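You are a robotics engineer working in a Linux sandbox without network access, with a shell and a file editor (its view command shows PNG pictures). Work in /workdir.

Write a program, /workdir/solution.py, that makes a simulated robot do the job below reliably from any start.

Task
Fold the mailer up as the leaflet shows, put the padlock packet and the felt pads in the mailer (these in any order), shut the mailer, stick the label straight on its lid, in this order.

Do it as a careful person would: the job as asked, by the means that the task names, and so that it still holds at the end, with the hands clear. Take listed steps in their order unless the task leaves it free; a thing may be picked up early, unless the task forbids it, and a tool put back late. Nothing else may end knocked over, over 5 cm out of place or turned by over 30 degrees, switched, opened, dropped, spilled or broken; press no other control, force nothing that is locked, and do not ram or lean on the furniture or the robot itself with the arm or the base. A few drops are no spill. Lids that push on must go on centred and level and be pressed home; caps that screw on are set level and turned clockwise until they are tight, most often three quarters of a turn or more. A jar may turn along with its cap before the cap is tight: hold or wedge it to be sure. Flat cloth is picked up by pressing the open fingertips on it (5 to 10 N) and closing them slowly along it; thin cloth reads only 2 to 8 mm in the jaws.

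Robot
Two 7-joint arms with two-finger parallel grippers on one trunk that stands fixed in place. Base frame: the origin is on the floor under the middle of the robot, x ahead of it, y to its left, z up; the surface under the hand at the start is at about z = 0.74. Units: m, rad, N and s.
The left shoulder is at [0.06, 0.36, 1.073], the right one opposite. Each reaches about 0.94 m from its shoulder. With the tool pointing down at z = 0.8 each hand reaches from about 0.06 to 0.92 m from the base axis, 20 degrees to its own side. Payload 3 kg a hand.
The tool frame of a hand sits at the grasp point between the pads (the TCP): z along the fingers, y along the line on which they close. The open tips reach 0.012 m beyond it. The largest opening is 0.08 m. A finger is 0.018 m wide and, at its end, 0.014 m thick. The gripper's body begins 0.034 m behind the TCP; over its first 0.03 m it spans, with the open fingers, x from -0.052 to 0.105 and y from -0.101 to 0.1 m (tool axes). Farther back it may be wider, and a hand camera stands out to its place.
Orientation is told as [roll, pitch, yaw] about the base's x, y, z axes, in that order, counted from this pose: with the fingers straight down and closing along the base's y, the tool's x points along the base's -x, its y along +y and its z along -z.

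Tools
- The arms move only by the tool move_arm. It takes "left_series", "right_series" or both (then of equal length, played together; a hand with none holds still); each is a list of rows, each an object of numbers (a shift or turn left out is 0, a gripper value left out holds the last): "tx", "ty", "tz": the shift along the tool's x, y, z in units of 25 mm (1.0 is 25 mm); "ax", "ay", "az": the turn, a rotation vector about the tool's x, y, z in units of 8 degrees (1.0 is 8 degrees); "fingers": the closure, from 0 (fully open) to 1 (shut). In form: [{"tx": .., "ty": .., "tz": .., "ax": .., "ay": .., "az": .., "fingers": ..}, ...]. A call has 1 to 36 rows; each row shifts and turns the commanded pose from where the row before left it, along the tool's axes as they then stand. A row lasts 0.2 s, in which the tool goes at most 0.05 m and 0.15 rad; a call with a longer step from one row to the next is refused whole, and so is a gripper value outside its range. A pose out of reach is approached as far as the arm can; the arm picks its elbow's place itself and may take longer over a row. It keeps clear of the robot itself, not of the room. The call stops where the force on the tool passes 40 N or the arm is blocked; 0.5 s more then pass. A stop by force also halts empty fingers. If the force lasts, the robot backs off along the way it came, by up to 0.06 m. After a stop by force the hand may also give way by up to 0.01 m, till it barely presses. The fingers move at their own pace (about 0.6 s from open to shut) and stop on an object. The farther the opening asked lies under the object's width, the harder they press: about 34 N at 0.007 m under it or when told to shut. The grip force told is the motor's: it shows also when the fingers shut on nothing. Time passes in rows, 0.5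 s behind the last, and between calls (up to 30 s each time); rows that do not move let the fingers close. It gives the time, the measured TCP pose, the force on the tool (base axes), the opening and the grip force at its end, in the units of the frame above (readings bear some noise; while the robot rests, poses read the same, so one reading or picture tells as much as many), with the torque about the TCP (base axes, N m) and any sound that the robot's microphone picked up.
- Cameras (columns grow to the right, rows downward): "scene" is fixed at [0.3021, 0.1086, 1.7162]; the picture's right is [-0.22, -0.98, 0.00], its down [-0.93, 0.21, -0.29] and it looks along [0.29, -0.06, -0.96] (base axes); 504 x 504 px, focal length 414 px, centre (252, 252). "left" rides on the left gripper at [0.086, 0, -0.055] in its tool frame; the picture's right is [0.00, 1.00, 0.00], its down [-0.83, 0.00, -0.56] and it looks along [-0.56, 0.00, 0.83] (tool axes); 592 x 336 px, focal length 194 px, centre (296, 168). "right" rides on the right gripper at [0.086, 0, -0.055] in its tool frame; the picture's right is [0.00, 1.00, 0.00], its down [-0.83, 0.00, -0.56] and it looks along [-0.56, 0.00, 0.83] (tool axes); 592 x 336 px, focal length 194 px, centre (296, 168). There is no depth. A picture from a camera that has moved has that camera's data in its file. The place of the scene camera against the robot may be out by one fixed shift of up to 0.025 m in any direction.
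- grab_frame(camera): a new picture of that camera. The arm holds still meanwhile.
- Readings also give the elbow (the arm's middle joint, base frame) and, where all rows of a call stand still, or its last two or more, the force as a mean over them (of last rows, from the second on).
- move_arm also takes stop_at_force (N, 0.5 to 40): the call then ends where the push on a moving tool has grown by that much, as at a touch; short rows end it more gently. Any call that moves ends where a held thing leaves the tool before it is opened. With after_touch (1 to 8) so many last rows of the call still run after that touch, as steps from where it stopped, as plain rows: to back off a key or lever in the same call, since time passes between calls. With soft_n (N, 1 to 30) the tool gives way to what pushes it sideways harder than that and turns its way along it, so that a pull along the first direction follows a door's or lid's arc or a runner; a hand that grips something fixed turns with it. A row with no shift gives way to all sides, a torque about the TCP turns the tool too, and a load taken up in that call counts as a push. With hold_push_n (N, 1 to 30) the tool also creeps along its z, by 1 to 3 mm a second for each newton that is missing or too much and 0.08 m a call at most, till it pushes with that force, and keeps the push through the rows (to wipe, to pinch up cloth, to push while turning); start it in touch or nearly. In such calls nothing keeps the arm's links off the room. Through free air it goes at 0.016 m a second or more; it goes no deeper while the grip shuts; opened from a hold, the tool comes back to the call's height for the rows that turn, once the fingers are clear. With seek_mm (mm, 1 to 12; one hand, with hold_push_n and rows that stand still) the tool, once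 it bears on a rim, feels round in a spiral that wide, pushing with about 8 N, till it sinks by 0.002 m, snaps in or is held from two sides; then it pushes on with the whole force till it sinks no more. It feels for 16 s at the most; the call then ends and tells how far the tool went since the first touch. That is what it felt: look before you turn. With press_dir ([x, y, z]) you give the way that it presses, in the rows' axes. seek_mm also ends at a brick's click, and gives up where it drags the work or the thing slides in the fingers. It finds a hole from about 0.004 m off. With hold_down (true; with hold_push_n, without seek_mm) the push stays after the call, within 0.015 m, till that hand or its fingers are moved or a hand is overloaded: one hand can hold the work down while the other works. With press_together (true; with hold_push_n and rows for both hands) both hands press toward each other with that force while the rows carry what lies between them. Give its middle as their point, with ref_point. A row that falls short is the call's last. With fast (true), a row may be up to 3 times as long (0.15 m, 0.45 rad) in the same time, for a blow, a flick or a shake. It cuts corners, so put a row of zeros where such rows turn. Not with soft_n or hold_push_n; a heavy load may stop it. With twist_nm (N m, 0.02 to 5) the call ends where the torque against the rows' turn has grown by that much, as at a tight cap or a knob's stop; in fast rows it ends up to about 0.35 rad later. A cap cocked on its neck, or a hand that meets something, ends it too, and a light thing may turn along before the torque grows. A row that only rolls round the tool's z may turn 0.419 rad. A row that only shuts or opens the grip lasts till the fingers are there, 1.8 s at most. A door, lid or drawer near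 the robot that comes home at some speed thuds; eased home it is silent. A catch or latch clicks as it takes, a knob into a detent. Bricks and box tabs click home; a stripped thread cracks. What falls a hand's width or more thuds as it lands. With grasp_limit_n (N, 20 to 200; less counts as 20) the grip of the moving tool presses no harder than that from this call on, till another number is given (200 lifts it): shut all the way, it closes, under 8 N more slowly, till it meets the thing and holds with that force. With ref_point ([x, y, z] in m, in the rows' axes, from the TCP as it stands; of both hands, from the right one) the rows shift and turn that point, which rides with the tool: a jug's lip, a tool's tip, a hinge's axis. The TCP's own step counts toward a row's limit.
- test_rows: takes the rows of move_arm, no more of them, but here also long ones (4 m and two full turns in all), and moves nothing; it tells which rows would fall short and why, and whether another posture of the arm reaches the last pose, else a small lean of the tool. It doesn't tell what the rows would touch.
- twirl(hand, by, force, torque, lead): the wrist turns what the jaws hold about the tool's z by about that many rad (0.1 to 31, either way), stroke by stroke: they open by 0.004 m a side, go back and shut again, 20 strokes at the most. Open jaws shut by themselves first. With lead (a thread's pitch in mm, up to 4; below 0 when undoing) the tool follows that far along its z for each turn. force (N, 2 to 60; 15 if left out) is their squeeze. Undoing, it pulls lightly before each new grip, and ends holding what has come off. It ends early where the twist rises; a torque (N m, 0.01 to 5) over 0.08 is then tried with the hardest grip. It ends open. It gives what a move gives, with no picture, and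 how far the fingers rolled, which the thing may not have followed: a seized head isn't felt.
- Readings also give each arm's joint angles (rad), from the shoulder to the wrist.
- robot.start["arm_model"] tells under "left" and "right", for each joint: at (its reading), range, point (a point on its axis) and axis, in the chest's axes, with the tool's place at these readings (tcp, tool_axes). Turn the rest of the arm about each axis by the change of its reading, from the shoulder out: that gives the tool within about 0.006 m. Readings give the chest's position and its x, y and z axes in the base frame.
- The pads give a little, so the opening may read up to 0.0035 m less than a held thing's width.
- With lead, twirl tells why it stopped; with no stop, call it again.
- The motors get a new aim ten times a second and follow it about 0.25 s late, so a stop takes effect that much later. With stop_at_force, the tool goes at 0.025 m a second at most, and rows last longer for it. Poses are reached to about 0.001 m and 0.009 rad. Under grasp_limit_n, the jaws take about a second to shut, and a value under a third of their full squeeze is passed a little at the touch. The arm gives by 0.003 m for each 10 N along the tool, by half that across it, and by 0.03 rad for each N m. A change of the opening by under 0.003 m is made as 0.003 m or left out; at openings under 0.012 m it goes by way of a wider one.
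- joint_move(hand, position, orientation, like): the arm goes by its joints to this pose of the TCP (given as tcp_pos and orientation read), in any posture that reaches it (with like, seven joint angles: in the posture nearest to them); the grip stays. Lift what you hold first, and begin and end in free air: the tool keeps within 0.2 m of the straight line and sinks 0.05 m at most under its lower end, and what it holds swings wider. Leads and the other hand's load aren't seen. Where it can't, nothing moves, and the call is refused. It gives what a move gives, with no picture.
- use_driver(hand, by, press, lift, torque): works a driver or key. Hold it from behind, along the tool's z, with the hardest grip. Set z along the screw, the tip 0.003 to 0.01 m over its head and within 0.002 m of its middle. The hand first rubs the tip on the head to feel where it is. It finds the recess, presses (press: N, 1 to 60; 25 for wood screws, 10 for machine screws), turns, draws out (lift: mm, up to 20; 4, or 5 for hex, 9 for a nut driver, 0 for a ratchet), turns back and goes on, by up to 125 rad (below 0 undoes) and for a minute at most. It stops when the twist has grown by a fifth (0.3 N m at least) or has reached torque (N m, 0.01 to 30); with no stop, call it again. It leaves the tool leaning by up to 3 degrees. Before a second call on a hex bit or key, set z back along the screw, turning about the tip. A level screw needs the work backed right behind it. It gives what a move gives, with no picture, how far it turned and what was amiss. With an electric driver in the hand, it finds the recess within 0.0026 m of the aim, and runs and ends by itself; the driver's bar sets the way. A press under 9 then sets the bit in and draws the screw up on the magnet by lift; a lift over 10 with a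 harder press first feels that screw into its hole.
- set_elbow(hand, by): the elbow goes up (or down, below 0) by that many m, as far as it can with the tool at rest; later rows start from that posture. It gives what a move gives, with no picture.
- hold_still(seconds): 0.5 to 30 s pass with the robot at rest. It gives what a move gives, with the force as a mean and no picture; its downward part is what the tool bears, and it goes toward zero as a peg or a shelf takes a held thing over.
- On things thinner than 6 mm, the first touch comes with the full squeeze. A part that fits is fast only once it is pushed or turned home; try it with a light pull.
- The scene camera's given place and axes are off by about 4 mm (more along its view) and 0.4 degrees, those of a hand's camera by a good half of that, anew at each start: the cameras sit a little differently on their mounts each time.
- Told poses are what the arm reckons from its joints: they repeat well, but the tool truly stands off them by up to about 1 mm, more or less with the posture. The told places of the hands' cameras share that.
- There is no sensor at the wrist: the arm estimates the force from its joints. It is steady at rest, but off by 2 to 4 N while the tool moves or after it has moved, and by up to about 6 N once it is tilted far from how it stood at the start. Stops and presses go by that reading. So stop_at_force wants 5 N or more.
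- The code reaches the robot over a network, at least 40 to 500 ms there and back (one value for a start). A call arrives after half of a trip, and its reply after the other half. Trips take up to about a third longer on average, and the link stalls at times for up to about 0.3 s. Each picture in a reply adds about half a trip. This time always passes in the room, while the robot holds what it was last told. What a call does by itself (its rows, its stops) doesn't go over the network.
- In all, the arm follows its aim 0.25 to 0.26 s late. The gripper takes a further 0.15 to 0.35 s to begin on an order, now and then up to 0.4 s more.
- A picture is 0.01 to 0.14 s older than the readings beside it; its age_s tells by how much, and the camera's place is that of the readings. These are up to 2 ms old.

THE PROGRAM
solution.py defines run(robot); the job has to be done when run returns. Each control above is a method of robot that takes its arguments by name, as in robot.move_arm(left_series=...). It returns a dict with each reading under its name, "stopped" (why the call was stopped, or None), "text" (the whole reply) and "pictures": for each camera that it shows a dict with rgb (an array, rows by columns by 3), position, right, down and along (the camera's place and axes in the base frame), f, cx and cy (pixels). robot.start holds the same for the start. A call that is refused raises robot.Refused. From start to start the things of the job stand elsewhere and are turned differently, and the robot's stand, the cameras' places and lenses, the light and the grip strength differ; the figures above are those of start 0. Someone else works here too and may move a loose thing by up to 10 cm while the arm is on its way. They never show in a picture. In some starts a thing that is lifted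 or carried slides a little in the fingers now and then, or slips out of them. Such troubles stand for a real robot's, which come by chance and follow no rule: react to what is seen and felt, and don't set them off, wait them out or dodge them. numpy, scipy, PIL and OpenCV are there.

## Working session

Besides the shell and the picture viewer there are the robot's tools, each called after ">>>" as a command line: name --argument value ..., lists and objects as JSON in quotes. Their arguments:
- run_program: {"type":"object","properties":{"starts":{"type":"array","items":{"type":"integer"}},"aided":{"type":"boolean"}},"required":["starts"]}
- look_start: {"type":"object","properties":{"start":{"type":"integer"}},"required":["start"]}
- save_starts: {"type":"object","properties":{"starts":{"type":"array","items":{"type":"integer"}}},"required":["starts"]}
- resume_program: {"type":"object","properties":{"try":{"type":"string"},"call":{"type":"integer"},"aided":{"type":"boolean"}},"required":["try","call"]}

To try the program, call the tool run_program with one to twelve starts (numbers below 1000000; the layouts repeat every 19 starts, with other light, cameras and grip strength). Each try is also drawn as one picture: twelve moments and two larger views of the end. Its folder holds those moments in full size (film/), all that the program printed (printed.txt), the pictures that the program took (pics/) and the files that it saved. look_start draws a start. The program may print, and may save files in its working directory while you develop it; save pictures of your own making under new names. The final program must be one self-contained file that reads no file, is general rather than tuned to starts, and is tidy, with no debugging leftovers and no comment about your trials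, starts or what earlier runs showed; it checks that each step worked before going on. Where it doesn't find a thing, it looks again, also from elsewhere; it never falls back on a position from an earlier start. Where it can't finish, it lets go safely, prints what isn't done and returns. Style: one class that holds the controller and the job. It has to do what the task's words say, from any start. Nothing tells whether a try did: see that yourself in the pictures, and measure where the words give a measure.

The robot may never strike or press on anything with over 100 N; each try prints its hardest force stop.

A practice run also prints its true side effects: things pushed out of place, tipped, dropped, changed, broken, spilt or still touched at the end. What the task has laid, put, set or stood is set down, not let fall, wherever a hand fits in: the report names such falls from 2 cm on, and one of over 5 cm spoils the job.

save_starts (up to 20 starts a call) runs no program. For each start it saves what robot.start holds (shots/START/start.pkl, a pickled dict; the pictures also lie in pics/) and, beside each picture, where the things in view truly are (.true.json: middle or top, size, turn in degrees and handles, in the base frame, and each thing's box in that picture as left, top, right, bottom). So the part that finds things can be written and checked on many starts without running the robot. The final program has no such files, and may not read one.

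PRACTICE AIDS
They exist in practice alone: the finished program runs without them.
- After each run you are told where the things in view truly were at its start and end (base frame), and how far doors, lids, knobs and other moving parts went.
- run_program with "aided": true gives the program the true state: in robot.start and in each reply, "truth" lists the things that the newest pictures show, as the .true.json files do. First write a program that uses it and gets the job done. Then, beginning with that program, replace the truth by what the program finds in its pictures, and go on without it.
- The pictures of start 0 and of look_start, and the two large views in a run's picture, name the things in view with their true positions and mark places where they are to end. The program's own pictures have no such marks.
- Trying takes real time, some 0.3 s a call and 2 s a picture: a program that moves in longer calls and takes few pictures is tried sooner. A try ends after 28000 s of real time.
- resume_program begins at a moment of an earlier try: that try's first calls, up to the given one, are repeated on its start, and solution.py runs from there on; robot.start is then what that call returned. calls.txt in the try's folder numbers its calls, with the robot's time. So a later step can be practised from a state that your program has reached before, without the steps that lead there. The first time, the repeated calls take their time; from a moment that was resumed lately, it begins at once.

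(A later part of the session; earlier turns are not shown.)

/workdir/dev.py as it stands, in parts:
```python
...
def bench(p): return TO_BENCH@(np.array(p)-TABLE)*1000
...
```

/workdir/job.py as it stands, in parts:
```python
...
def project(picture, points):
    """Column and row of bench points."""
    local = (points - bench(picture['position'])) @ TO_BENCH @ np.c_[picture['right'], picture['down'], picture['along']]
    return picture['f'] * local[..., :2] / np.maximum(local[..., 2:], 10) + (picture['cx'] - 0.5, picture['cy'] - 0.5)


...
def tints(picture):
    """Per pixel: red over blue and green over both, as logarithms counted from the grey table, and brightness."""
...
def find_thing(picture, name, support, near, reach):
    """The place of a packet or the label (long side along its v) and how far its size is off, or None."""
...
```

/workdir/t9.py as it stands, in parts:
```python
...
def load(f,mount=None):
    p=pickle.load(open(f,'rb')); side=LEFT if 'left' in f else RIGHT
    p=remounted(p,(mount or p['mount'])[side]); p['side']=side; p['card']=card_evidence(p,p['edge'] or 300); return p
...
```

```bash
cd /workdir && sed -n 760,1100p job.py; cat dev.py solution.py lg
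```

```text
        along, out = np.array([cos(angle), -end * sin(angle)]), np.array([sin(angle), end * cos(angle)])
        middle = (95, 59 * end) + 38 * along + (9 * abs(out[1]) + 8.5 * abs(out[0]) + 1.5) * out
        return pose_at((*middle, 36), -90, 15 * end, spot=(0, 48.5, TIP))

    def fold_ears(self, side):
        def fork(angle):
            point = (95 + 43 * cos(angle) + 2 * sin(angle), 59 - 43 * sin(angle) + 2 * cos(angle), 34)
            return pose_at(point, -np.interp(angle, [0, 90], [0, 65]), np.interp(angle, [10, 70], [24, 10]),
                           spot=(0, -25, TIP))
        start = shifted(fork(-20), v=28)
        self.work(side, [(shifted(start, u=70, w=90), 50), shifted(start, u=35, w=15), start])
        self.work(side, [fork(a) for a in range(-20, 101, 15)], wait=2.)
        self.work(side, [fork(75), shifted(fork(55), u=10, v=-10, w=45)])
        start = self.on_ear(1, 35)
        self.work(side, [(shifted(start, u=25, v=-25, w=40), OPEN), shifted(start, u=25, v=-15), start])
        self.work(side, [self.on_ear(1, a) for a in range(60, 166, 15)], wait=4.)
        self.work(side, [self.on_ear(1, a) for a in range(140, 79, -20)])
        start = self.on_ear(-1, -50)
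        self.work(side, [shifted(self.on_ear(1, 80), v=-20, w=45), shifted(start, w=45), start])
        self.work(side, [self.on_ear(-1, a) for a in range(-40, 156, 15)], wait=4.)
        self.work(side, [self.on_ear(-1, a) for a in range(140, 79, -20)] + [shifted(self.on_ear(-1, 80), u=10, w=50)])
        self.expect({f'{HAND[side]} front ear': 87., f'{HAND[side]} back ear': 87.})

    def raise_side_wall(self, side):
        def tilted(angle):
            return swung(shifted(hold, w=1.5), placed(pose_at((160, 0, 0), 0), self.box, holder)[:3],
                         (-sin(self.box[2]), cos(self.box[2]), 0), holder * angle)

        def arc(angle):
            return pose_at((98 + 118 * cos(angle) + 1.5 * sin(angle), -35, 1.5 + 118 * sin(angle) - 1.5 * cos(angle)),
                           0, np.interp(angle, [20, 60, 90], [25, 30, 25]), spot=(-9, 0, TIP))

        def over(angle):
            return pose_at((93 - 45 * sin(angle) + 1.5 * cos(angle), -35, 66 + 45 * cos(angle) + 1.5 * sin(angle)),
                           0, np.interp(angle, [0, 60], [25, 10]), spot=(-9, 0, TIP))
        holder, hold = -side, self.aim[-side]
        self.move({holder: [tilted(a) for a in (3, 6, 9.5)],
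                   side: self.on_box(side, [pose_at((230, -35, 130), -45, 10), (pose_at((270, -35, 110), 0, 25), SHUT)])})
        self.work(side, [shifted(arc(18), u=40), arc(18), arc(27)])
        self.move({holder: [tilted(a) for a in (6, 3, 0)] + [hold],
                   side: self.on_box(side, [arc(a) for a in (32, 37, 42, 47)])})
        self.work(side, [arc(a) for a in range(55, 91, 7)] + [over(a) for a in range(10, 101, 10)], wait=3.)
        self.work(side, [over(a) for a in range(80, 19, -20)] + [shifted(over(20), u=50, w=20)])
        self.expect({f'{HAND[side]} {part}': angle for part, angle in (('outer wall', 48.), ('wall top', 28.), ('inner wall', 38.))})

    def roll_inner_wall(self, side):
        def fingers(inner, height, opening, roll=0.):
            return pose_at((inner, -8, height), -90, 0, roll, spot=(0, opening / 2, TIP)), opening
        self.work(side, [fingers(175, 135, OPEN), fingers(150, 100, OPEN)])
        self.work(side, [fingers(110, 100, OPEN), fingers(80, 92, OPEN), fingers(58, 78, OPEN)], step=10.)
        self.work(side, [fingers(48, 64, OPEN), fingers(46, 55, 70), fingers(48, 45, 56), fingers(52, 35, 50),
                         fingers(60, 26, 42)], step=5.)
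        for opening in (10.2, 9.4, 11., 8.6):
            self.work(side, [fingers(75, 26, 28, 6), fingers(90.5, 26, opening, 6)], step=5., wait=0.8)
            self.work(side, [fingers(90.5, 10.5, opening, 6)], step=2.5)
            clicked = 'click' in self.reply['text']
            self.work(side, [fingers(84, 12, 24, 6)], step=5., wait=0.4)
            if clicked:
                break
            self.work(side, [fingers(80, 26, 28, 6)], step=5.)
        if clicked:
            self.work(side, [fingers(80, 30, 30), fingers(80, 90, 30), pose_at((150, -20, 200), -90)])
            self.expect({f'{HAND[side]} {part}': 90. for part in ('front ear', 'back ear', 'outer wall', 'wall top', 'inner wall')}
                        | {'front wall': 90., 'back wall': 90.}, loose=False)
        else:
            self.work(side, [fingers(70, 30, 45), fingers(55, 45, OPEN), fingers(55, 110, OPEN), pose_at((170, -20, 200), -90)], step=10.)
        return clicked

    def bend_lid_back(self):
        """Hold the locked wall and bend the lid back by its flap, so that the right wing is out of the way."""
        wall = pose_at((95, -8, 42), -90)
        self.work(LEFT, [(shifted(wall, w=50), 44), wall, (wall, SHUT)], wait=1.)
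        self.work(LEFT, [shifted(wall, w=-1.5)])
        self.work(RIGHT, [self.on_flap(90, *folds) for folds in np.linspace((-12, 8), (-92, 105), 16)], wait=3.)
        self.work(RIGHT, [self.on_flap(90, *folds) for folds in np.linspace((-85, 98), (-50, 57), 6)])
        self.expect({'lid': -50., 'tuck flap': 57.})
        self.release(RIGHT)
        self.release(LEFT, 40.)
        self.move({LEFT: self.on_box(LEFT, [pose_at((150, -20, 200), -90)]), RIGHT: self.on_box(RIGHT, [ASIDE])})

    # ---- packets

    def find_packet(self, name):
        """Look for a packet over the board, then over the mailer and between the two."""
        board = self.around[LEFT].mean(axis=0)
        for spot in (board, self.box[:2], (board + self.box[:2]) / 2 - (0, 80), board + (60, 60)):
            self.swing(LEFT, (-spot[0], spot[1] - 30, SAFE, -90, -10, 0), ELBOW_UP, (0, 0, 0))
            place, off = find_thing(self.picture(LEFT), name, 10, spot, 250)
            if off < 20:
                return place
        raise Trouble(f'the {name} cannot be found')

    def pick_packet(self, name):
        """Take a packet across its width, by its upper half; tells whether it is held."""
        width, _, height = SIZES[name]
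        place = self.find_packet(name)
        for _ in range(3):
            over = pose_at((*place[:2], 115), (place[2] + 120) % 180 - 210)
            self.move({LEFT: [(shifted(over, w=max(0, self.aim[LEFT][2] - 140)), OPEN), over]})
            seen, off = find_thing(self.picture(LEFT), name, 14, place, 150)
            if off > 20:
                return False
            place, moved = seen, np.linalg.norm(seen[:2] - place[:2])
            if moved < 15:
                break
        over = pose_at((*place[:2], 115), over[3] + (place[2] - over[3]) % 180 - 90)
        self.move({LEFT: [(over, width + 24), shifted(over, w=-62)]})
        self.feel(LEFT, 45)
        grip = shifted(self.aim[LEFT], w=height - 12)
        self.move({LEFT: [grip, grip, (grip, SHUT)]}, wait=1.2)
        held = abs(self.gap(LEFT) - width) < 6
        self.move({LEFT: [(grip, SHUT if held else OPEN)] * 4 + [shifted(grip, w=10), over]}, step=20.)
        return held

    def lay_packet(self, name, across):
        """Carry the packet round the lid and set it down in the mailer; tells whether it lies there."""
        width, _, height = SIZES[name]
        if relative_pose(self.aim[LEFT], self.box)[1] > 0:
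            self.move({LEFT: [np.r_[min(self.aim[LEFT][0], self.box[0] - 255), self.box[1] - 10, self.aim[LEFT][2:]]]}, step=25.)
        self.move({LEFT: [placed(pose_at((-140, -20, 115), -90), self.box), placed(pose_at((across, -10, 115), -90), self.box)]}, step=25.)
        self.look(LEFT, RIGHT)
        hand = self.aim[LEFT]
        place, off = find_thing(self.picture(LEFT), name, hand[2] - height, hand, 80)
        if abs(self.gap(LEFT) - width) > 6:
            self.move({LEFT: [(hand, OPEN)]})
            return False
        slid = relative_pose(np.r_[place[:2], hand[2:]], self.box)[1] - relative_pose(hand, self.box)[1] if off < 20 else 0
        over = placed(pose_at((across, 1 - np.clip(slid, -12, 12), 115), -90), self.box)
        self.move({LEFT: [over, shifted(over, w=-55)]}, step=20.)
        self.feel(LEFT, 26)
        down = self.aim[LEFT]
        self.move({LEFT: [(down, width + 8)] * 5 + [over]}, step=20.)
        self.move({LEFT: [(shifted(over, v=-15, w=30), OPEN)]}, wait=0.6)
        place, off = find_thing(self.picture(LEFT), name, 3, self.box, 150)
        return off < 25 and np.all(abs(relative_pose(np.r_[place[:2], hand[2:]], self.box)[:2] - (across, 0)) < (20, 14))

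    def pack(self):
        self.swing(RIGHT, shifted(ASIDE, u=30))
        for name, across in (('padlock packet', 33), ('felt pads', -35)):
            if not any(self.pick_packet(name) and self.lay_packet(name, across) for _ in range(4)):
                raise Trouble(f'the {name} is not in the mailer')

    # ---- lid

    @staticmethod
    def on_flap(wall, lid, flap):
        """A grip on the end of the tuck flap, for given folds."""
        tool, shift = panel_frames((0, 0, 0), {'back wall': wall, 'lid': lid, 'tuck flap': flap})['tuck flap']
        lean = turn((1, 0, 0), wall - 90 + lid + flap) @ turn((0, 1, 0), 15)
        return np.r_[tool @ (45, 275, 1.5) + shift, Rotation.from_matrix(lean).as_euler('ZYX', degrees=True)]

    def take_flap(self, side):
        """Look at the mailer and pinch its tuck flap."""
        for _ in range(3):
            self.look_from_aside()
            folds = [self.folds.get(name, 0.) for name in ('back wall', 'lid', 'tuck flap')]
            grip = self.on_flap(*folds)
            grip = swung(grip, grip[:3], (1, 0, 0), max(0, 70 - sum(folds)))
            self.work(side, [(shifted(grip, u=90, w=50), OPEN), shifted(grip, *(-45 * axes(grip)[:, 2])), grip, (grip, SHUT)], wait=1.)
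            if self.holds_card(side):
                return self.expect({'tuck flap': folds[2] + max(0, 70 - sum(folds)) / 2})
            self.release(side, OPEN)
        raise Trouble('the tuck flap cannot be gripped')

    def stand_lid(self, side, lid, flap):
        """With the flap held, bring the back wall upright and lid and flap to angles, and press the mailer on the table."""
        now = [self.folds[name] for name in ('back wall', 'lid', 'tuck flap')]
        path = [self.on_flap(*folds) for folds in np.linspace(now, (90.5, lid, flap), 7)[1:]]
        self.work(side, path + [shifted(path[-1], w=-2.5)], step=8.)
        self.expect({'lid': lid, 'tuck flap': flap})
        self.folds['back wall'] = 90.

    def fold_wing(self, side):
        """While the other hand holds the lid by its flap, fold a wing in."""
        def arc(angle):
            along, out = np.array([cos(angle), sin(angle)]), np.array([sin(angle), -cos(angle)])
            u, depth = (87.2, 0) + 42 * along + (9 * abs(out[1]) + 8.5 * abs(out[0]) + 1.5) * out
            point = (u, 59 - 70 * sin(lid) - depth * cos(lid), 64.4 + 70 * cos(lid) - depth * sin(lid))
            return pose_at(point, -90, 0, np.interp(angle, [0, 80], [-17, -10]), spot=(0, 48.5, TIP))
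        lid, flap = -28., 40.
        self.take_flap(-side)
        self.stand_lid(-side, lid, flap)
        start = shifted(arc(-12), v=14)
        self.work(side, [(shifted(start, u=45, v=-40, w=60), OPEN), shifted(start, u=35), start])
        self.work(side, [arc(a) for a in range(5, 156, 15)], wait=3.)
        self.work(side, [arc(a) for a in range(140, 79, -20)] + [shifted(arc(80), u=50, w=30)])
        self.stand_lid(-side, -42., 54.)
        self.release(-side)
        self.both([ASIDE])
        self.expect({f'{HAND[side]} lid wing': 88.})

    def fold_wings(self):
        for side in (RIGHT, LEFT):
            for _ in range(3):
                self.fold_wing(side)
                self.look(LEFT, RIGHT)
                if not self.looks_more_like({f'{HAND[side]} lid wing': 10.}):
                    break
                self.expect({f'{HAND[side]} lid wing': 10.})
            else:
                raise Trouble(f'the {HAND[side]} wing does not stay folded')

    def shut_lid(self):
        """Lead the lid down by its flap, squeeze the flap in behind the front wall and press the lid home."""
        def outside(panel, v, lid, flap=0.):
            rotation, shift = panel_frames((0, 0, 0), {'back wall': 90, 'lid': lid, 'tuck flap': flap})[panel]
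            return rotation @ (-10, v, 0) + shift

        def lead(lid):
            return pose_at(outside('tuck flap', 267, lid, np.interp(lid, [0, 50], [58, 78])), 0, spot=(0, 35, TIP)), 70

        def astride(lid, flap):
            front, back = outside('tuck flap', 267, lid, flap), outside('lid', 207, lid)
            _, v, w = back - front
            return pose_at((front + back) / 2, 0, 0, np.degrees(np.arctan2(w, v)), spot=(0, 0, TIP)), np.hypot(v, w)

        def on_lid(lid, roll, opening):
            return pose_at(outside('lid', 207, lid), 0, 0, roll, spot=(0, -opening / 2, TIP)), opening
        first = int(min(self.folds['lid'], 45)) - 14
        start, _ = lead(first)
        self.work(RIGHT, [(shifted(start, u=110, v=-40, w=80), 70), shifted(start, w=60), start])
        self.work(RIGHT, [lead(lid) for lid in range(first, 48, 5)])
        self.work(RIGHT, [astride(*folds) for folds in np.linspace((50, 80), (55, 118), 10)], wait=0.6)
        self.work(RIGHT, [astride(*folds) for folds in ((57, 118), (59, 118), (61, 117), (63, 115), (65, 112), (67, 109), (69, 106))])
        self.work(RIGHT, [on_lid(70, 22, 44), on_lid(71, 14, 56), on_lid(72, 8, 70)], wait=0.4)
        self.work(RIGHT, [on_lid(lid, 8, 70) for lid in range(74, 91, 2)])
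        self.bear(RIGHT, 12.)
        self.lift(RIGHT, 170)

    def close_mailer(self):
        self.fold_wings()
        wall = pose_at((100, 0, 69), 0, 42, spot=(0, 0, TIP))
        for _ in range(4):
            self.work(LEFT, [(shifted(wall, u=70, w=70), 60), shifted(wall, u=15, w=20), wall])
            if self.bear(LEFT, 20.):
                self.shut_lid()
                self.expect({'lid': 65., 'tuck flap': 75.})
            self.lift(LEFT, 130)
            self.both([ASIDE])
            self.look(LEFT, RIGHT, unsure=['lid', 'tuck flap'])
            if self.folds['lid'] > 82:
                return self.expect({'lid': 90., 'tuck flap': 90., 'left lid wing': 90., 'right lid wing': 90.}, loose=False)
        raise Trouble('the lid does not stay shut')

    # ---- label

    @staticmethod
    def on_label(v, w, opening=SHUT):
        """The tip of the lower finger's face at a point, the hand pointing forward and 50 degrees down."""
        return pose_at((0, v, w), 0, 0, 40, spot=(0, opening / 2, TIP)), opening

    def find_label(self):
        spot = self.around[RIGHT].mean(axis=0) - (0, 40)
        for attempt in range(4):
            self.swing(RIGHT, (spot[0], spot[1] + 10, SAFE - 70 + 40 * attempt, -90, -20, 0), ELBOW_UP, (0, 0, 0))
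            place, off = find_thing(self.picture(RIGHT), 'label', 75, spot, 150)
            if off < 8:
                return place
        raise Trouble('the label cannot be found')

    def pick_label(self):
        """Bend the overhanging end up with the lower finger, pinch it and peel the label off."""
        place = self.find_label()

        def go(*steps, **options):
            self.move({RIGHT: [(placed(pose, place), opening) for pose, opening in (self.on_label(*step) for step in steps)]}, **options)
        self.swing(RIGHT, self.on_label(0, SAFE - 15, 28)[0], WRIST_OVER, place)
        go((-60, 110, 28), (-55, 63.5, 28))
        go((-33, 63.5, 28), *[(-31, 71, 20)] * 2, *[(-28, 79, 12)] * 2, (-23.5, 86, SHUT), step=4., wait=1.)
        go((8, 140), (22, 165), step=5.)

    def lay_label(self):
        """Touch the far end down, lay the label on the lid and peel the finger off while the other hand holds it."""
        def hinge(angle, back=0., opening=SHUT):
            pose, _ = self.on_label(42.5 - 56.3 * cos(angle) - 13 * sin(40) - back, LID + 56.3 * sin(angle) + 13 * cos(40), opening)
            return shifted(pose, u=LABEL), opening
        self.work(RIGHT, [shifted(hinge(54)[0], w=40)], step=25.)
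        self.look(LEFT)
        self.work(RIGHT, [shifted(hinge(54)[0], w=10)])
        self.work(RIGHT, [hinge(a) for a in (54, 46, 38, 30, 22, 14, 8, 2)], step=4.)
        hold = pose_at((-LABEL, 24, LID - 1), 80, 50, spot=(9, 0, TIP))
        self.work(LEFT, [(pose_at((190, 120, 190), 70, 30), SHUT), shifted(hold, u=30, v=70, w=35), shifted(hold, v=15, w=10)])
        self.work(LEFT, [shifted(hold, w=3), shifted(hold, w=-4)], step=3.)
        self.work(RIGHT, [hinge(2, 0, opening) for opening in (5, 10, 10, 10)] + [hinge(3, 30, 10)], step=3.)
        self.work(RIGHT, [shifted(hinge(3, 60)[0], w=50)])
        self.work(LEFT, [shifted(hold, w=5), shifted(hold, v=40, w=40), pose_at((190, 120, 190), 70, 30), ASIDE])

    def smooth_label(self):
        for v in (-28, 0, 28):
            touch = pose_at((LABEL, v, LID), -90, spot=(0, 0, TIP))
            self.work(RIGHT, [(shifted(touch, w=30), 22), shifted(touch, w=4)])
            self.work(RIGHT, [shifted(touch, w=-4)], step=3., wait=0.6)
            self.work(RIGHT, [shifted(touch, w=30)])

    def stick_label(self):
        self.pick_label()
        self.lay_label()
        self.swing(RIGHT, (LABEL + 40, -20, 200, -90, 0, 0))
        self.look(LEFT, RIGHT)
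        self.smooth_label()
        self.work(RIGHT, [pose_at((LABEL, 0, 200), -90)])
"""development harness: truth, logging, clearances, resume"""
import sys,pickle,os,json,itertools
sys.path.insert(0,'/workdir')
import numpy as np, cv2
from PIL import Image
import job
from job import *
SHORT={'front wall':'FW','back wall':'BW','lid':'LID','tuck flap':'TF','base':'base'}
for S,s_ in (('left','l'),('right','r')):
    for a,b in (('front ear','FE'),('back ear','BE'),('outer wall','OW'),('wall top','WT'),('inner wall','IW'),('lid wing','WG')): SHORT[S+' '+a]=s_+b
def boxpts(x,y,z,d=5):
    g=[np.linspace(a,b,max(2,int(abs(b-a)/d)+1)) for a,b in (x,y,z)]
    P=np.array(list(itertools.product(*g)))
    return P[np.any([(P[:,i]==g[i][0])|(P[:,i]==g[i][-1]) for i in range(3)],0)]
def cyl(r,z):
    return np.array([(r*cos(a),r*sin(a),zz) for a in range(0,360,10) for zz in np.arange(z[0],z[1]+1,8)])
FIX={'body':np.r_[boxpts((-21,21),(-100,100),(-50,-34)),boxpts((-29,29),(-100,100),(-100,-55))],'block':boxpts((-52,-28),(-18,18),(-83,-45)),
     'stalk':boxpts((30,75),(-10,10),(-78,-62)),'cam':boxpts((75,112),(-21,21),(-80,-47)),'link7':cyl(46,(-230,-105))}
def hand_parts(pose,gap):
    F=np.array([(x,gap/2+t*np.interp(z,[-34,-23,5,12.4],[24,24,14,13.5]),z) for x in (-9,-3,3,9) for t in (0,.5,1) for z in np.linspace(-34,12.4,17)])
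    R=axes(pose)
    return {k:P@R.T+pose[:3] for k,P in {**FIX,'f+':F,'f-':F*[1,-1,1]}.items()}
def poly_dist(P,poly):
    poly=np.array(poly,float); a=poly; b=np.roll(poly,-1,0); e=b-a
    t=np.clip(((P[:,None,:2]-a)*e).sum(2)/(e*e).sum(1),0,1)
    d=np.linalg.norm(P[:,None,:2]-a-t[...,None]*e,axis=2).min(1)
    cr=e[:,0]*(P[:,None,1]-a[:,1])-e[:,1]*(P[:,None,0]-a[:,0])
    d[(cr>=0).all(1)|(cr<=0).all(1)]=0
    return np.hypot(d,np.maximum(abs(P[:,2]-1.5)-1.5,0))
def clearance(pose,gap,frames,lim=4):
    out=[]
    for k,P in hand_parts(pose,gap).items():
        if P[:,2].min()<lim: out.append('%s/table %.0f'%(k,P[:,2].min()))
        for n,(R,t) in frames.items():
            d=poly_dist((P-t)@R,PANELS[n][3]).min()
            if d<lim: out.append('%s/%s %.0f'%(k,SHORT[n],d))
    return out
def hands_apart(a,ga,b,gb):
    from scipy.spatial import cKDTree
    A=hand_parts(a,ga);B=hand_parts(b,gb); T={k:cKDTree(P) for k,P in B.items()}
    return min((T[kb].query(P)[0].min(),ka,kb) for ka,P in A.items() for kb in B)
def arm_points(model,chest,q):
    """joint origins and axes in the bench frame"""
    R=np.eye(3);t=np.zeros(3);out=[]
    for P,A,at,qq in zip(model['point'],model['axis'],model['at'],q):
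        p=R@P+t; a=R@A; out.append((TO_BENCH@(p+chest-TABLE)*1000,TO_BENCH@a))
        Q=turn(a/np.linalg.norm(a),np.degrees(qq-at)); R=Q@R; t=Q@(t-p)+p
    return out
def arm_spheres(model,chest,q,pose,gap):
    J=arm_points(model,chest,q); S=[]
    def cap(n,a,b,r): S.extend((n,*(a+(b-a)*t),r) for t in np.linspace(0,1,8))
    el,a4=J[3]; wr,a6=J[5]; a5=J[4][1]*np.sign(J[4][1]@(wr-el)); z=axes(pose)[:,2]
    cap('elbow',el-60*a4,el+60*a4,60); cap('upper',J[1][0],J[2][0],60); cap('fore',wr-330*a5,wr-200*a5,58)
    cap('plate',wr-200*a5-50*a6,wr-85*a6,38); cap('l6',wr-80*a6,wr+20*a6,50); cap('l7',pose[:3]-125*z,pose[:3]-270*z,46)
    for k,P in hand_parts(pose,gap).items():
        if k!='link7': S.extend((k,*p,0) for p in P[::7])
    return [x[0] for x in S],np.array([x[1:] for x in S])
def arms_apart(A,B):
    D=np.linalg.norm(A[1][:,None,:3]-B[1][None,:,:3],axis=2)-A[1][:,None,3]-B[1][None,:,3]
    # margin to the controller's guard
    ka,kb=[np.array([{'body':0,'block':1,'cam':1,'stalk':1,'f+':1,'f-':1,'l7':2,'l6':3}.get(n,4) for n in X[0]]) for X in (A,B)]
    D=D-np.array([[0,0,40,58,50],[0,0,25,35,30],[40,25,20,20,20],[58,35,20,10,10],[50,30,20,10,10]])[ka][:,kb]
    i,j=np.unravel_index(D.argmin(),D.shape); return D.min(),A[0][i],B[0][j]
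def relative(pose,place):
    c,s=cos(place[2]),sin(place[2]); d=pose[:2]-place[:2]
    return np.r_[c*d[0]+s*d[1],-s*d[0]+c*d[1],pose[2],pose[3]-place[2],pose[4:]]
def bench(p): return TO_BENCH@(np.array(p)-TABLE)*1000
class Tap:
    def __init__(s,robot,dev): s.qf=open('calls.pkl','wb'); pickle.dump(('start',{},{a:b for a,b in robot.start.items() if a not in ('pictures','truth')}),s.qf); s.r=robot; s.d=dev; s.start=robot.start; s.Refused=robot.Refused
    def __getattr__(s,k):
        def call(**kw):
            rep=getattr(s.r,k)(**kw); s.d.calls+=1; s.d.note(rep)
            pickle.dump((k,kw,{a:b for a,b in rep.items() if a not in ('pictures','truth')}),s.qf); s.qf.flush(); return rep
        return call
def where():
    f=sys._getframe(1)
    while f.f_code.co_name in ('report','play','follow','bear','move','work','both','where','push','lift','go','feel','swing','release'): f=f.f_back
    return '%s:%d'%(f.f_code.co_name[:12],f.f_lineno)
def traced(cls,*names):
    for n in names:
        def wrap(s,*a,_f=getattr(Packer,n),_n=n,**k):
            r=_f(s,*a,**k); s.mark(_n+(' -> %s'%r if r is not None else '')+' '+s.status()); return r
        setattr(cls,n,wrap)
class Dev(Packer):
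    KEEP=None
    def __init__(s,robot,resume=None,edge=None):
        s.f=open('log.txt','w'); s.ff=open('full.txt','w'); s.T={}; s.calls=0; s.npic=0; s.fresh=set(); s.quiet=False; s.model=robot.start.get('arm_model')
        super().__init__(Tap(robot,s))
        if resume:
            d=pickle.load(open('/workdir/runs/%s/state_%d.pkl'%resume,'rb')); s.__dict__.update(d); s.npic=0; s.told=d.get('told',dict(s.aim))
        s.note(robot.start)
    def mark(s,name):
        pickle.dump({k:v for k,v in s.__dict__.items() if k not in ('f','ff','robot','reply','quiet','views')},open('state_%d.pkl'%s.calls,'wb'))
        s.log('== %s: call %d, t=%.0f'%(name,s.calls,s.reply['time']))
    def log(s,*a,hush=False):
        print(*a,file=s.ff,flush=True)
        if not hush: print(*a,file=s.f,flush=True)
    def note(s,rep):
        t=rep.get('truth')
        if t is not None:
            t=t.get('things',[]) if isinstance(t,dict) else t
            s.fresh={x['name'] for x in t}
            for x in t: s.T[x['name']]=x
    def true_place(s,name='mailer'):
        m=s.T[name]; yaw=m['yaw']+90
        if name=='mailer':
            for n,sg in (('front wall',-1),('back wall',1)):
                if 'mailer '+n in s.fresh and 'mailer' not in s.fresh: pass
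        return np.r_[bench(m['centre'])[:2],(yaw+180)%360-180]
    def true_folds(s): return {k[7:]:x['now'] for k,x in s.T.items() if 'now' in x and k[7:] in PANELS}
    def true_frames(s):
        fr=panel_frames(s.true_place(),s.true_folds())
        return fr
    def status(s):
        if 'mailer' not in s.T: return ''
        o=' '.join('%s%s=%.0f'%('' if 'mailer '+k in s.fresh else '~',SHORT[k],a) for k,a in s.true_folds().items() if abs(a)>1.5)
        m=s.T['mailer']; ref=s.box if s.box is not None else np.zeros(3)
        r=relative(np.r_[bench(m['centre']),s.true_place()[2],0,0],ref)
        for n in getattr(s,'things',()):
            t=s.T.get(n)
            if t: o+=' %s%s[%.0f %.0f %.0f|%.0f t%s]'%('' if n in s.fresh else '~',n[:3],*relative(np.r_[bench(t['centre']),(t['yaw']+(90 if 'label' in n else 0)),0,0],ref)[:4],t['tilt'])
        return o+' %sbox[%.0f %.0f %.0f|%.0f] t%s'%('' if 'mailer' in s.fresh else '~',*r[:4],m['tilt'])
    def play(s,goals,step,options):
        n=super().play(goals,step,options); s.report(list(goals[0]),n==len(goals) and 'out of reach' not in s.reply['text']); return n
    def report(s,paths,ok):
        hush=s.quiet and ok and max(np.linalg.norm(s.force(h)) for h in HAND)<32
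        t='%d %5.1f %s'%(s.calls,s.reply['time'],where())
        ref=s.box if s.box is not None else np.zeros(3)
        for h in paths:
            m=s.measured(h); e=m-s.told[h]
            t+=' %s[%.0f %.0f %.0f]'%(HAND[h][0].upper(),*relative(m,ref)[:3])
            if abs(e).max()>1.5: t+=' e[%.0f %.0f %.0f|%.0f]'%(*e[:3],abs(e[3:]).max())
            if np.linalg.norm(s.force(h))>4: t+=' F[%.0f %.0f %.0f]'%tuple(s.force(h))
            if 0.5<s.gap(h)<78.5: t+=' g%.1f'%s.gap(h)+('/%.0fN'%s.reply[HAND[h]+'_grip_force'] if s.reply[HAND[h]+'_grip_force']>2 else '')
            if 'mailer' in s.T and s.T['mailer']['tilt']<3:
                c=clearance(m,s.gap(h),s.true_frames(),2.5)
                if c: t+=' {'+', '.join(c)+'}'
        d=arms_apart(*[arm_spheres(s.model[HAND[h]],np.array(s.reply['chest position']),s.reply[HAND[h]+'_joint angles'],s.measured(h),s.gap(h)) for h in HAND])
        if d[0]<8: t+=' ARMS %.0f %s/%s'%d
        for h in paths:
            q=np.array(s.reply[HAND[h]+'_joint angles']); r=np.array(s.model[HAND[h]]['range']); m=np.minimum(q-r[:,0],r[:,1]-q)
            if m.min()<0.15: t+=' LIM %s q%d=%.2f'%(HAND[h][0],m.argmin()+1,q[m.argmin()])
        if s.reply['stopped']: t+=' STOP '+str(s.reply['stopped'])[11:80]
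        for l in s.reply['text'].split('\n'):
            k=l.split(':')[0]
            if not (k.startswith(('left_','right_','chest','time','stop')) or 'joints allow' in k): t+=' | '+l.replace('approached as far as the arm can','')[:130]
        st=s.status()
        if st!=getattr(s,'laststatus',None): t+='\n        '+st
        s.laststatus=st; s.log(t,hush=hush); return ok
    def picture(s,side):
        p=remounted(s.snap(HAND[side],'L%d'%sys._getframe(2).f_lineno,False),s.mount[side]); return {**p,'side':side,'card':card_evidence(p,s.edge)}
    def look(s,*a,**k):
        m=super().look(*a,**k); s.log('   look@%d moved %.0f share %.2f box'%(sys._getframe(1).f_lineno,m,s.share),s.box.round(0),'err',(s.box-s.true_place()).round(1),' '.join('%s:%.0f'%(SHORT[n],s.folds[n]) for n in sorted(s.loose) if 'ear' not in n),'|',s.status()); s.laststatus=s.status(); return m
    def looks_more_like(s,folds):
        r=super().looks_more_like(folds); s.log('   more like',folds,r,'%.0f'%(covered(s.views,s.box,{**s.folds,**folds})-covered(s.views,s.box,s.folds))); return r
    def swing(s,side,*a,**k):
        super().swing(side,*a,**k)
        if not s.quiet or s.reply['stopped']: s.log('   swing',HAND[side],np.round(s.reply[HAND[side]+'_joint angles'],1),s.reply['stopped'] or '')
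    def snap(s,cam='scene',tag='',say=True):
        s.npic+=1; p=s.robot.grab_frame(camera=cam)['pictures'][cam]; n='p%02d_%s_%s'%(s.npic,cam,tag)
        pickle.dump({**p,'truth':dict(s.T),'fresh':s.fresh,'edge':s.edge,'mount':s.mount,'box':s.box,'folds':dict(s.folds),'loose':set(s.loose),'hands':{h:(s.measured(h),s.gap(h)) for h in HAND}},open(n+'.pkl','wb')); Image.fromarray(np.array(p['rgb'],np.uint8)).save(n+'.png')
        st=s.status()
        if say: s.log('   (%s) %s'%(tag,st)); s.laststatus=st
        return p
    def tab(s,side=RIGHT):
        f=s.true_folds(); n=HAND[side]; a,b,c=[f[n+' '+k] for k in ('outer wall','wall top','inner wall')]
        p=np.array([98.3,1.5])
        for L,t in ((62.9,a),(6.9,a+b),(63.9,a+b+c)): p=p+L*np.array([cos(t),sin(t)])
        s.log('      TAB OW %.1f WT %.1f IW %.1f -> u %.1f w %.1f  FE %.1f BE %.1f FW %.1f BW %.1f %s'%(a,b,c,*p,f[n+' front ear'],f[n+' back ear'],f['front wall'],f['back wall'],''.join('~' for k in ('outer wall','wall top','inner wall') if 'mailer '+n+' '+k not in s.fresh)))

traced(Dev,'slide_to_edge','crease_walls','fold_back_wall','fold_front_wall','fold_walls','pinch_front_wall','fold_ears','raise_side_wall','take_flap','stand_lid','roll_inner_wall','bend_lid_back','fold_left_side','fold_right_side','pick_packet','lay_packet','pack','fold_wing','fold_wings','shut_lid','close_mailer','pick_label','lay_label','smooth_label')
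def guarded(c,f):
    import traceback
    try: f()
    except BaseException as e:
        c.log('EXC',repr(e),[(x.name,x.lineno) for x in traceback.extract_tb(e.__traceback__)][1:]); c.snap('scene','exc')
import sys; sys.path.insert(0,'/workdir')
from dev import *
def run(robot):
    c=Dev(robot); c.quiet=True
    def f():
        c.survey(); c.log('edge',c.edge)
        c.fold_walls()
        c.fold_left_side()
        c.fold_right_side()
        c.things=('padlock packet','felt pads')
        c.pack()
        c.things=()
        c.close_mailer()
        c.things=('address label',)
        c.stick_label()
        c.snap()
    guarded(c,f)
#!/bin/bash
# lg run from-pattern [n] [width] [file]: compact log
awk -v p="$2" '$0~p{f=1} f' /workdir/runs/$1/${5:-log}.txt | awk '/^        [~a-zA-Z]/{printf " >>%s\n",substr($0,8);next}{print}' | sed -E 's/~?[lr](FE|BE|OW|WT|IW)=(8[7-9]|9[0-3]|-?[0-4]) //g; s/~?(FW|BW)=(89|90|91) //g; s/: call ([0-9]+), t=[0-9]+/ #\1/' | cut -c1-${4:-220} | head -${3:-30}
```

```bash
cd /workdir && ls runs/044_start0 | tr '\n' ' ' | cut -c1-1500; echo; ./lg 044_start0 "fold_right_side" 30 260; echo; ./lg 044_start14 "fold_right_side" 30 260; cat mont.py
```

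```text
calls.pkl calls.txt film film.png full.txt log.txt p01_left_L6.pkl p01_left_L6.png p02_right_L6.pkl p02_right_L6.png p03_left_L6.pkl p03_left_L6.png p04_right_L6.pkl p04_right_L6.png p05_left_L153.pkl p05_left_L153.png p06_right_L153.pkl p06_right_L153.png p07_left_L153.pkl p07_left_L153.png p08_right_L153.pkl p08_right_L153.png p09_left_L153.pkl p09_left_L153.png p10_left_L153.pkl p10_left_L153.png p11_right_L153.pkl p11_right_L153.png p12_left_L153.pkl p12_left_L153.png p13_left_L153.pkl p13_left_L153.png p14_right_L153.pkl p14_right_L153.png p15_left_L153.pkl p15_left_L153.png p16_right_L153.pkl p16_right_L153.png p17_left_L153.pkl p17_left_L153.png p18_left_L153.pkl p18_left_L153.png p19_right_L153.pkl p19_right_L153.png p20_left_L153.pkl p20_left_L153.png p21_right_L153.pkl p21_right_L153.png p22_right_L153.pkl p22_right_L153.png p23_left_L855.pkl p23_left_L855.png p24_left_L82.pkl p24_left_L82.png p25_left_L153.pkl p25_left_L153.png p26_right_L153.pkl p26_right_L153.png p27_left_L82.pkl p27_left_L82.png p28_left_L82.pkl p28_left_L82.png p29_left_L855.pkl p29_left_L855.png p30_left_L82.pkl p30_left_L82.png p31_left_L153.pkl p31_left_L153.png p32_right_L153.pkl p32_right_L153.png p33_left_L82.pkl p33_left_L82.png p34_left_L82.pkl p34_left_L82.png p35_left_L855.pkl p35_left_L855.png p36_left_L855.pkl p36_left_L855.png p37_left_L82.pkl p37_left_L82.png p38_left_L855.pkl p38_left_L855.png p39_left_L855.pkl p39_left_L855.png p40_left_L82.pkl p40_left_L82.png p41_left_L855.pkl

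== fold_right_side lIW=94 lWT=85 ~TF=55 LID=-49 rWT=86 box[-2 -1 1|0] t0 #165
174 427.5 pick_packet:867 L[-295 231 27] g72.0 STOP row 10 (left hand): the force on the tool changed by as much as was a
== pick_packet -> True ~lIW=94 ~lWT=85 TF=55 ~LID=-49 rWT=86 pad[-295 231 104|-19 t0] fel[-387 269 23|-28 t0] box[-2 -1 1|0] t0 #176
   look@880 moved 3 share 0.84 box [ -3. 460.   0.] err [-0.7  0.6  0.1] LID:-48 TF:56 | lIW=94 lWT=85 ~TF=55 LID=-49 rWT=86 pad[35 -10 104|-0 t0] fel[-384 270 23|-28 t0] box[1 -1 1|-0] t0
== lay_packet -> True ~lIW=94 lWT=85 TF=55 LID=-49 rWT=86 pad[33 0 14|-0 t0] fel[-384 270 23|-28 t0] box[1 -1 1|-0] t0 #186
193 459.6 pick_packet:867 L[-383 271 27] g68.8 STOP row 10 (left hand): the force on the tool changed by as much as was a
== pick_packet -> True ~lIW=94 ~lWT=85 TF=55 LID=-49 rWT=86 pad[33 0 14|-0 t0] fel[-384 270 106|-28 t0] box[1 -1 1|-0] t0 #195
   look@880 moved 2 share 0.81 box [ -1. 460.   0.] err [0.8 0.9 0.5] LID:-50 TF:56 | lIW=94 lWT=85 ~TF=55 LID=-49 rWT=86 pad[31 -0 14|-0 t0] fel[-38 -10 106|-0 t0] box[-1 -1 1|-0] t0
== lay_packet -> False lIW=94 lWT=85 TF=55 LID=-49 rWT=86 pad[31 -0 14|-0 t0] fel[-36 1 12|1 t0] box[-1 -1 1|-0] t0 #205
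== pick_packet -> False lIW=94 lWT=85 ~TF=55 LID=-49 rWT=86 pad[31 -0 14|-0 t0] fel[-36 1 12|1 t0] box[-1 -1 1|-0] t0 #212
== pick_packet -> False lIW=94 lWT=85 ~TF=55 LID=-49 rWT=86 pad[31 -0 14|-0 t0] fel[-36 1 12|1 t0] box[-1 -1 1|-0] t0 #219
== pick_packet -> False lIW=94 lWT=85 ~TF=55 LID=-49 rWT=86 pad[31 -0 14|-0 t0] fel[-36 1 12|1 t0] box[-1 -1 1|-0] t0 #226
EXC Trouble('the felt pads is not in the mailer') [('f', 11), ('wrap', 82), ('pack', 900)]
   (exc) lIW=94 lWT=85 TF=55 LID=-49 rWT=86 pad[31 -0 14|-0 t0] fel[-36 1 12|1 t0] box[-1 -1 1|-0] t0

== fold_right_side lIW=98 lWT=81 LID=-49 ~TF=55 box[-3 0 1|0] t0 #169
178 443.6 pick_packet:867 L[-421 122 26] g72.0 STOP row 10 (left hand): the force on the tool changed by as much as was a
== pick_packet -> True ~lIW=98 ~lWT=81 LID=-49 TF=55 pad[-421 121 104|-161 t0] fel[-324 148 23|-170 t0] box[-3 0 1|0] t0 #180
   look@880 moved 3 share 0.84 box [ 47. 450.   1.] err [ 0.1 -0.1  0.5] LID:-49 TF:55 | lIW=98 lWT=81 LID=-49 ~TF=55 pad[36 -11 103|179 t0] fel[-320 151 23|-171 t0] box[-0 0 1|-1] t0
== lay_packet -> True ~lIW=98 lWT=81 LID=-49 TF=55 pad[33 3 14|-181 t0] fel[-320 151 23|-171 t0] box[-0 0 1|-1] t0 #190
197 476.7 pick_packet:867 L[-320 150 26] g68.8 STOP row 9 (left hand): the force on the tool changed by as much as was as
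== pick_packet -> True ~lIW=98 lWT=81 ~LID=-49 ~TF=55 pad[33 3 14|-181 t0] fel[-321 151 106|-171 t0] box[-0 0 1|-1] t0 #199
   look@880 moved 1 share 0.81 box [ 48. 450.   0.] err [0.6 0.1 0.4] LID:-49 TF:55 | lIW=98 lWT=81 LID=-49 ~TF=55 pad[32 3 14|-180 t0] fel[-36 -10 106|-180 t0] box[-1 -0 1|-0] t0
== lay_packet -> False lIW=98 lWT=81 LID=-49 TF=55 pad[32 3 14|-180 t0] fel[-35 1 12|-180 t0] box[-1 -0 1|-0] t0 #209
== pick_packet -> False lIW=98 lWT=81 LID=-49 ~TF=55 pad[32 3 14|-180 t0] fel[-35 1 12|-180 t0] box[-1 -0 1|-0] t0 #216
== pick_packet -> False lIW=98 lWT=81 LID=-49 ~TF=55 pad[32 3 14|-180 t0] fel[-35 1 12|-180 t0] box[-1 -0 1|-0] t0 #223
== pick_packet -> False lIW=98 lWT=81 LID=-49 ~TF=55 pad[32 3 14|-180 t0] fel[-35 1 12|-180 t0] box[-1 -0 1|-0] t0 #230
EXC Trouble('the felt pads is not in the mailer') [('f', 11), ('wrap', 82), ('pack', 900)]
   (exc) lIW=98 lWT=81 LID=-49 TF=55 pad[32 3 14|-180 t0] fel[-35 1 12|-180 t0] box[-1 -0 1|-0] t0
"""montage: mont.py run cols crop|- scale n n n"""
import sys,glob
from PIL import Image,ImageDraw
run,cols,crop,sc=sys.argv[1],int(sys.argv[2]),sys.argv[3],float(sys.argv[4]); A=[]
for n in sys.argv[5:]:
    x=Image.open(glob.glob('/workdir/runs/%s/p%02d_*.png'%(run,int(n)))[0])
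    if crop!='-': x=x.crop(tuple(map(int,crop.split(','))))
    x=x.resize((int(x.width*sc),int(x.height*sc)),Image.LANCZOS); ImageDraw.Draw(x).text((3,3),n,fill=(255,255,0)); A.append(x)
w,h=max(x.width for x in A),max(x.height for x in A); W=Image.new('RGB',(w*cols,h*-(-len(A)//cols)))
for i,x in enumerate(A): W.paste(x,(w*(i%cols),h*(i//cols)))
W.save('/workdir/v/a.png')
```

```bash
cd /workdir && python3 mont.py 044_start0 3 - 0.8 24 27 28 30 33 34 && ls runs/044_start14/p*.png | sed 's/.*\///' | tr '\n' ' ' | cut -c400-1000
```

```text
23_left_L855.png p24_left_L82.png p25_left_L153.png p26_right_L153.png p27_left_L82.png p28_left_L82.png p29_left_L855.png p30_left_L82.png p31_left_L153.png p32_right_L153.png p33_left_L82.png p34_left_L82.png p35_left_L855.png p36_left_L855.png p37_left_L82.png p38_left_L855.png p39_left_L855.png p40_left_L82.png p41_left_L855.png p42_left_L855.png p43_left_L82.png p44_scene_exc.png 
```

View /workdir/v/a.png

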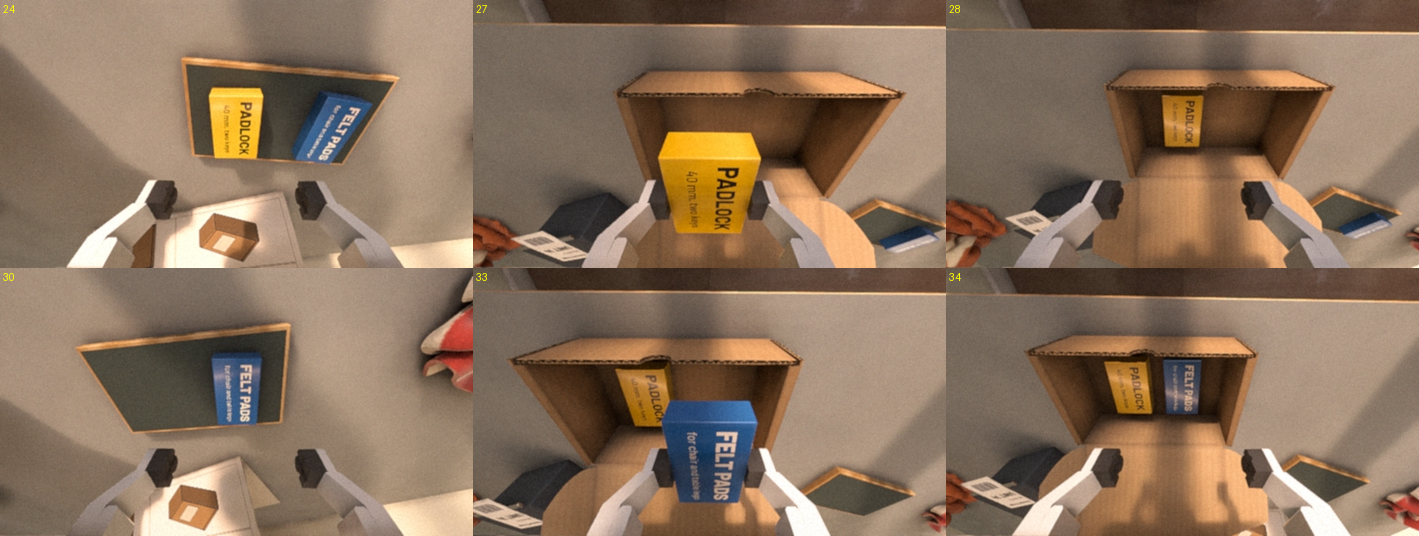

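```bash
cd /workdir && export OMP_NUM_THREADS=1 OPENBLAS_NUM_THREADS=1 && cat > t15.py <<'E'
import pickle,glob,sys
from dev import *
for r,n in (('044_start0',34),('044_start14',34),('044_start0',30),('044_start0',33),('044_start0',28)):
    p=pickle.load(open(glob.glob(f'runs/{r}/p{n}_*.pkl')[0],'rb')); T=p['truth']
    warm,green,light=tints(p)
    for nm in ('felt pads','padlock packet'):
        c=bench(T[nm]['centre'])+(0,0,10); px=project(p,c[None])[0]; x,y=px.round().astype(int)
        if not(10<x<580 and 10<y<330): continue
        s=np.s_[y-15:y+15,x-15:x+15]
        print(r,n,nm,np.percentile(warm[s],[10,50,90]).round(2),np.percentile(green[s],[10,50,90]).round(2),np.percentile(light[s],[10,50,90]).round(2), find_thing(p,nm,3,p['box'],150))
    c=np.r_[p['box'][:2]+(-80,10),3]; x,y=project(p,c[None])[0].round().astype(int)
    if 10<x<580 and 10<y<330: print('   floor',warm[y,x].round(2),green[y,x].round(2),light[y,x].round(2))
E
python3 t15.py
```

```text
044_start0 34 felt pads [-0.42 -0.16  0.01] [-0.08 -0.06 -0.03] [-0.44 -0.13  0.2 ] (array([-36.81820679, 444.85061646, -90.        ]), np.float64(34.25))
044_start0 34 padlock packet [0.54 0.91 1.28] [0.08 0.23 0.39] [-0.21  0.06  0.22] (array([ 31.52889061, 463.17868042,  -1.36392975]), np.float64(6.1555633544921875))
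   floor 0.71 0.05 -1.16
044_start14 34 felt pads [-0.43 -0.21 -0.08] [-0.07 -0.06 -0.03] [-0.26 -0.02  0.47] (array([ 11.58065796, 429.88803101, -90.        ]), np.float64(33.5))
044_start14 34 padlock packet [0.35 0.66 0.97] [0.05 0.14 0.26] [-0.37  0.26  0.45] (array([ 81.33065796, 452.38803101,   0.        ]), np.float64(4.5))
   floor 0.53 0.04 -0.97
044_start0 30 felt pads [-1.12 -0.67 -0.15] [-0.05 -0.02  0.04] [-0.47 -0.29  0.28] (None, inf)
044_start0 33 felt pads [-1.17 -0.9  -0.14] [-0.06 -0.01  0.06] [-0.95 -0.82 -0.04] (array([-38.31820679, 541.97564697,   0.        ]), np.float64(83.25))
044_start0 33 padlock packet [0.75 1.18 1.84] [0.15 0.33 0.64] [-0.54 -0.19 -0.08] (array([ 31.885149  , 463.28131104,  -1.46880341]), np.float64(4.569999694824219))
   floor 0.6 0.03 -1.0
044_start0 28 felt pads [-1.02 -0.19  0.04] [-0.04 -0.01  0.03] [-0.96  0.32  0.46] (None, inf)
044_start0 28 padlock packet [0.57 0.88 1.19] [0.09 0.2  0.33] [-0.15  0.17  0.34] (array([ 30.3310833 , 463.36694336,   0.        ]), np.float64(5.999992370605469))
   floor 0.7 0.04 -0.79
```

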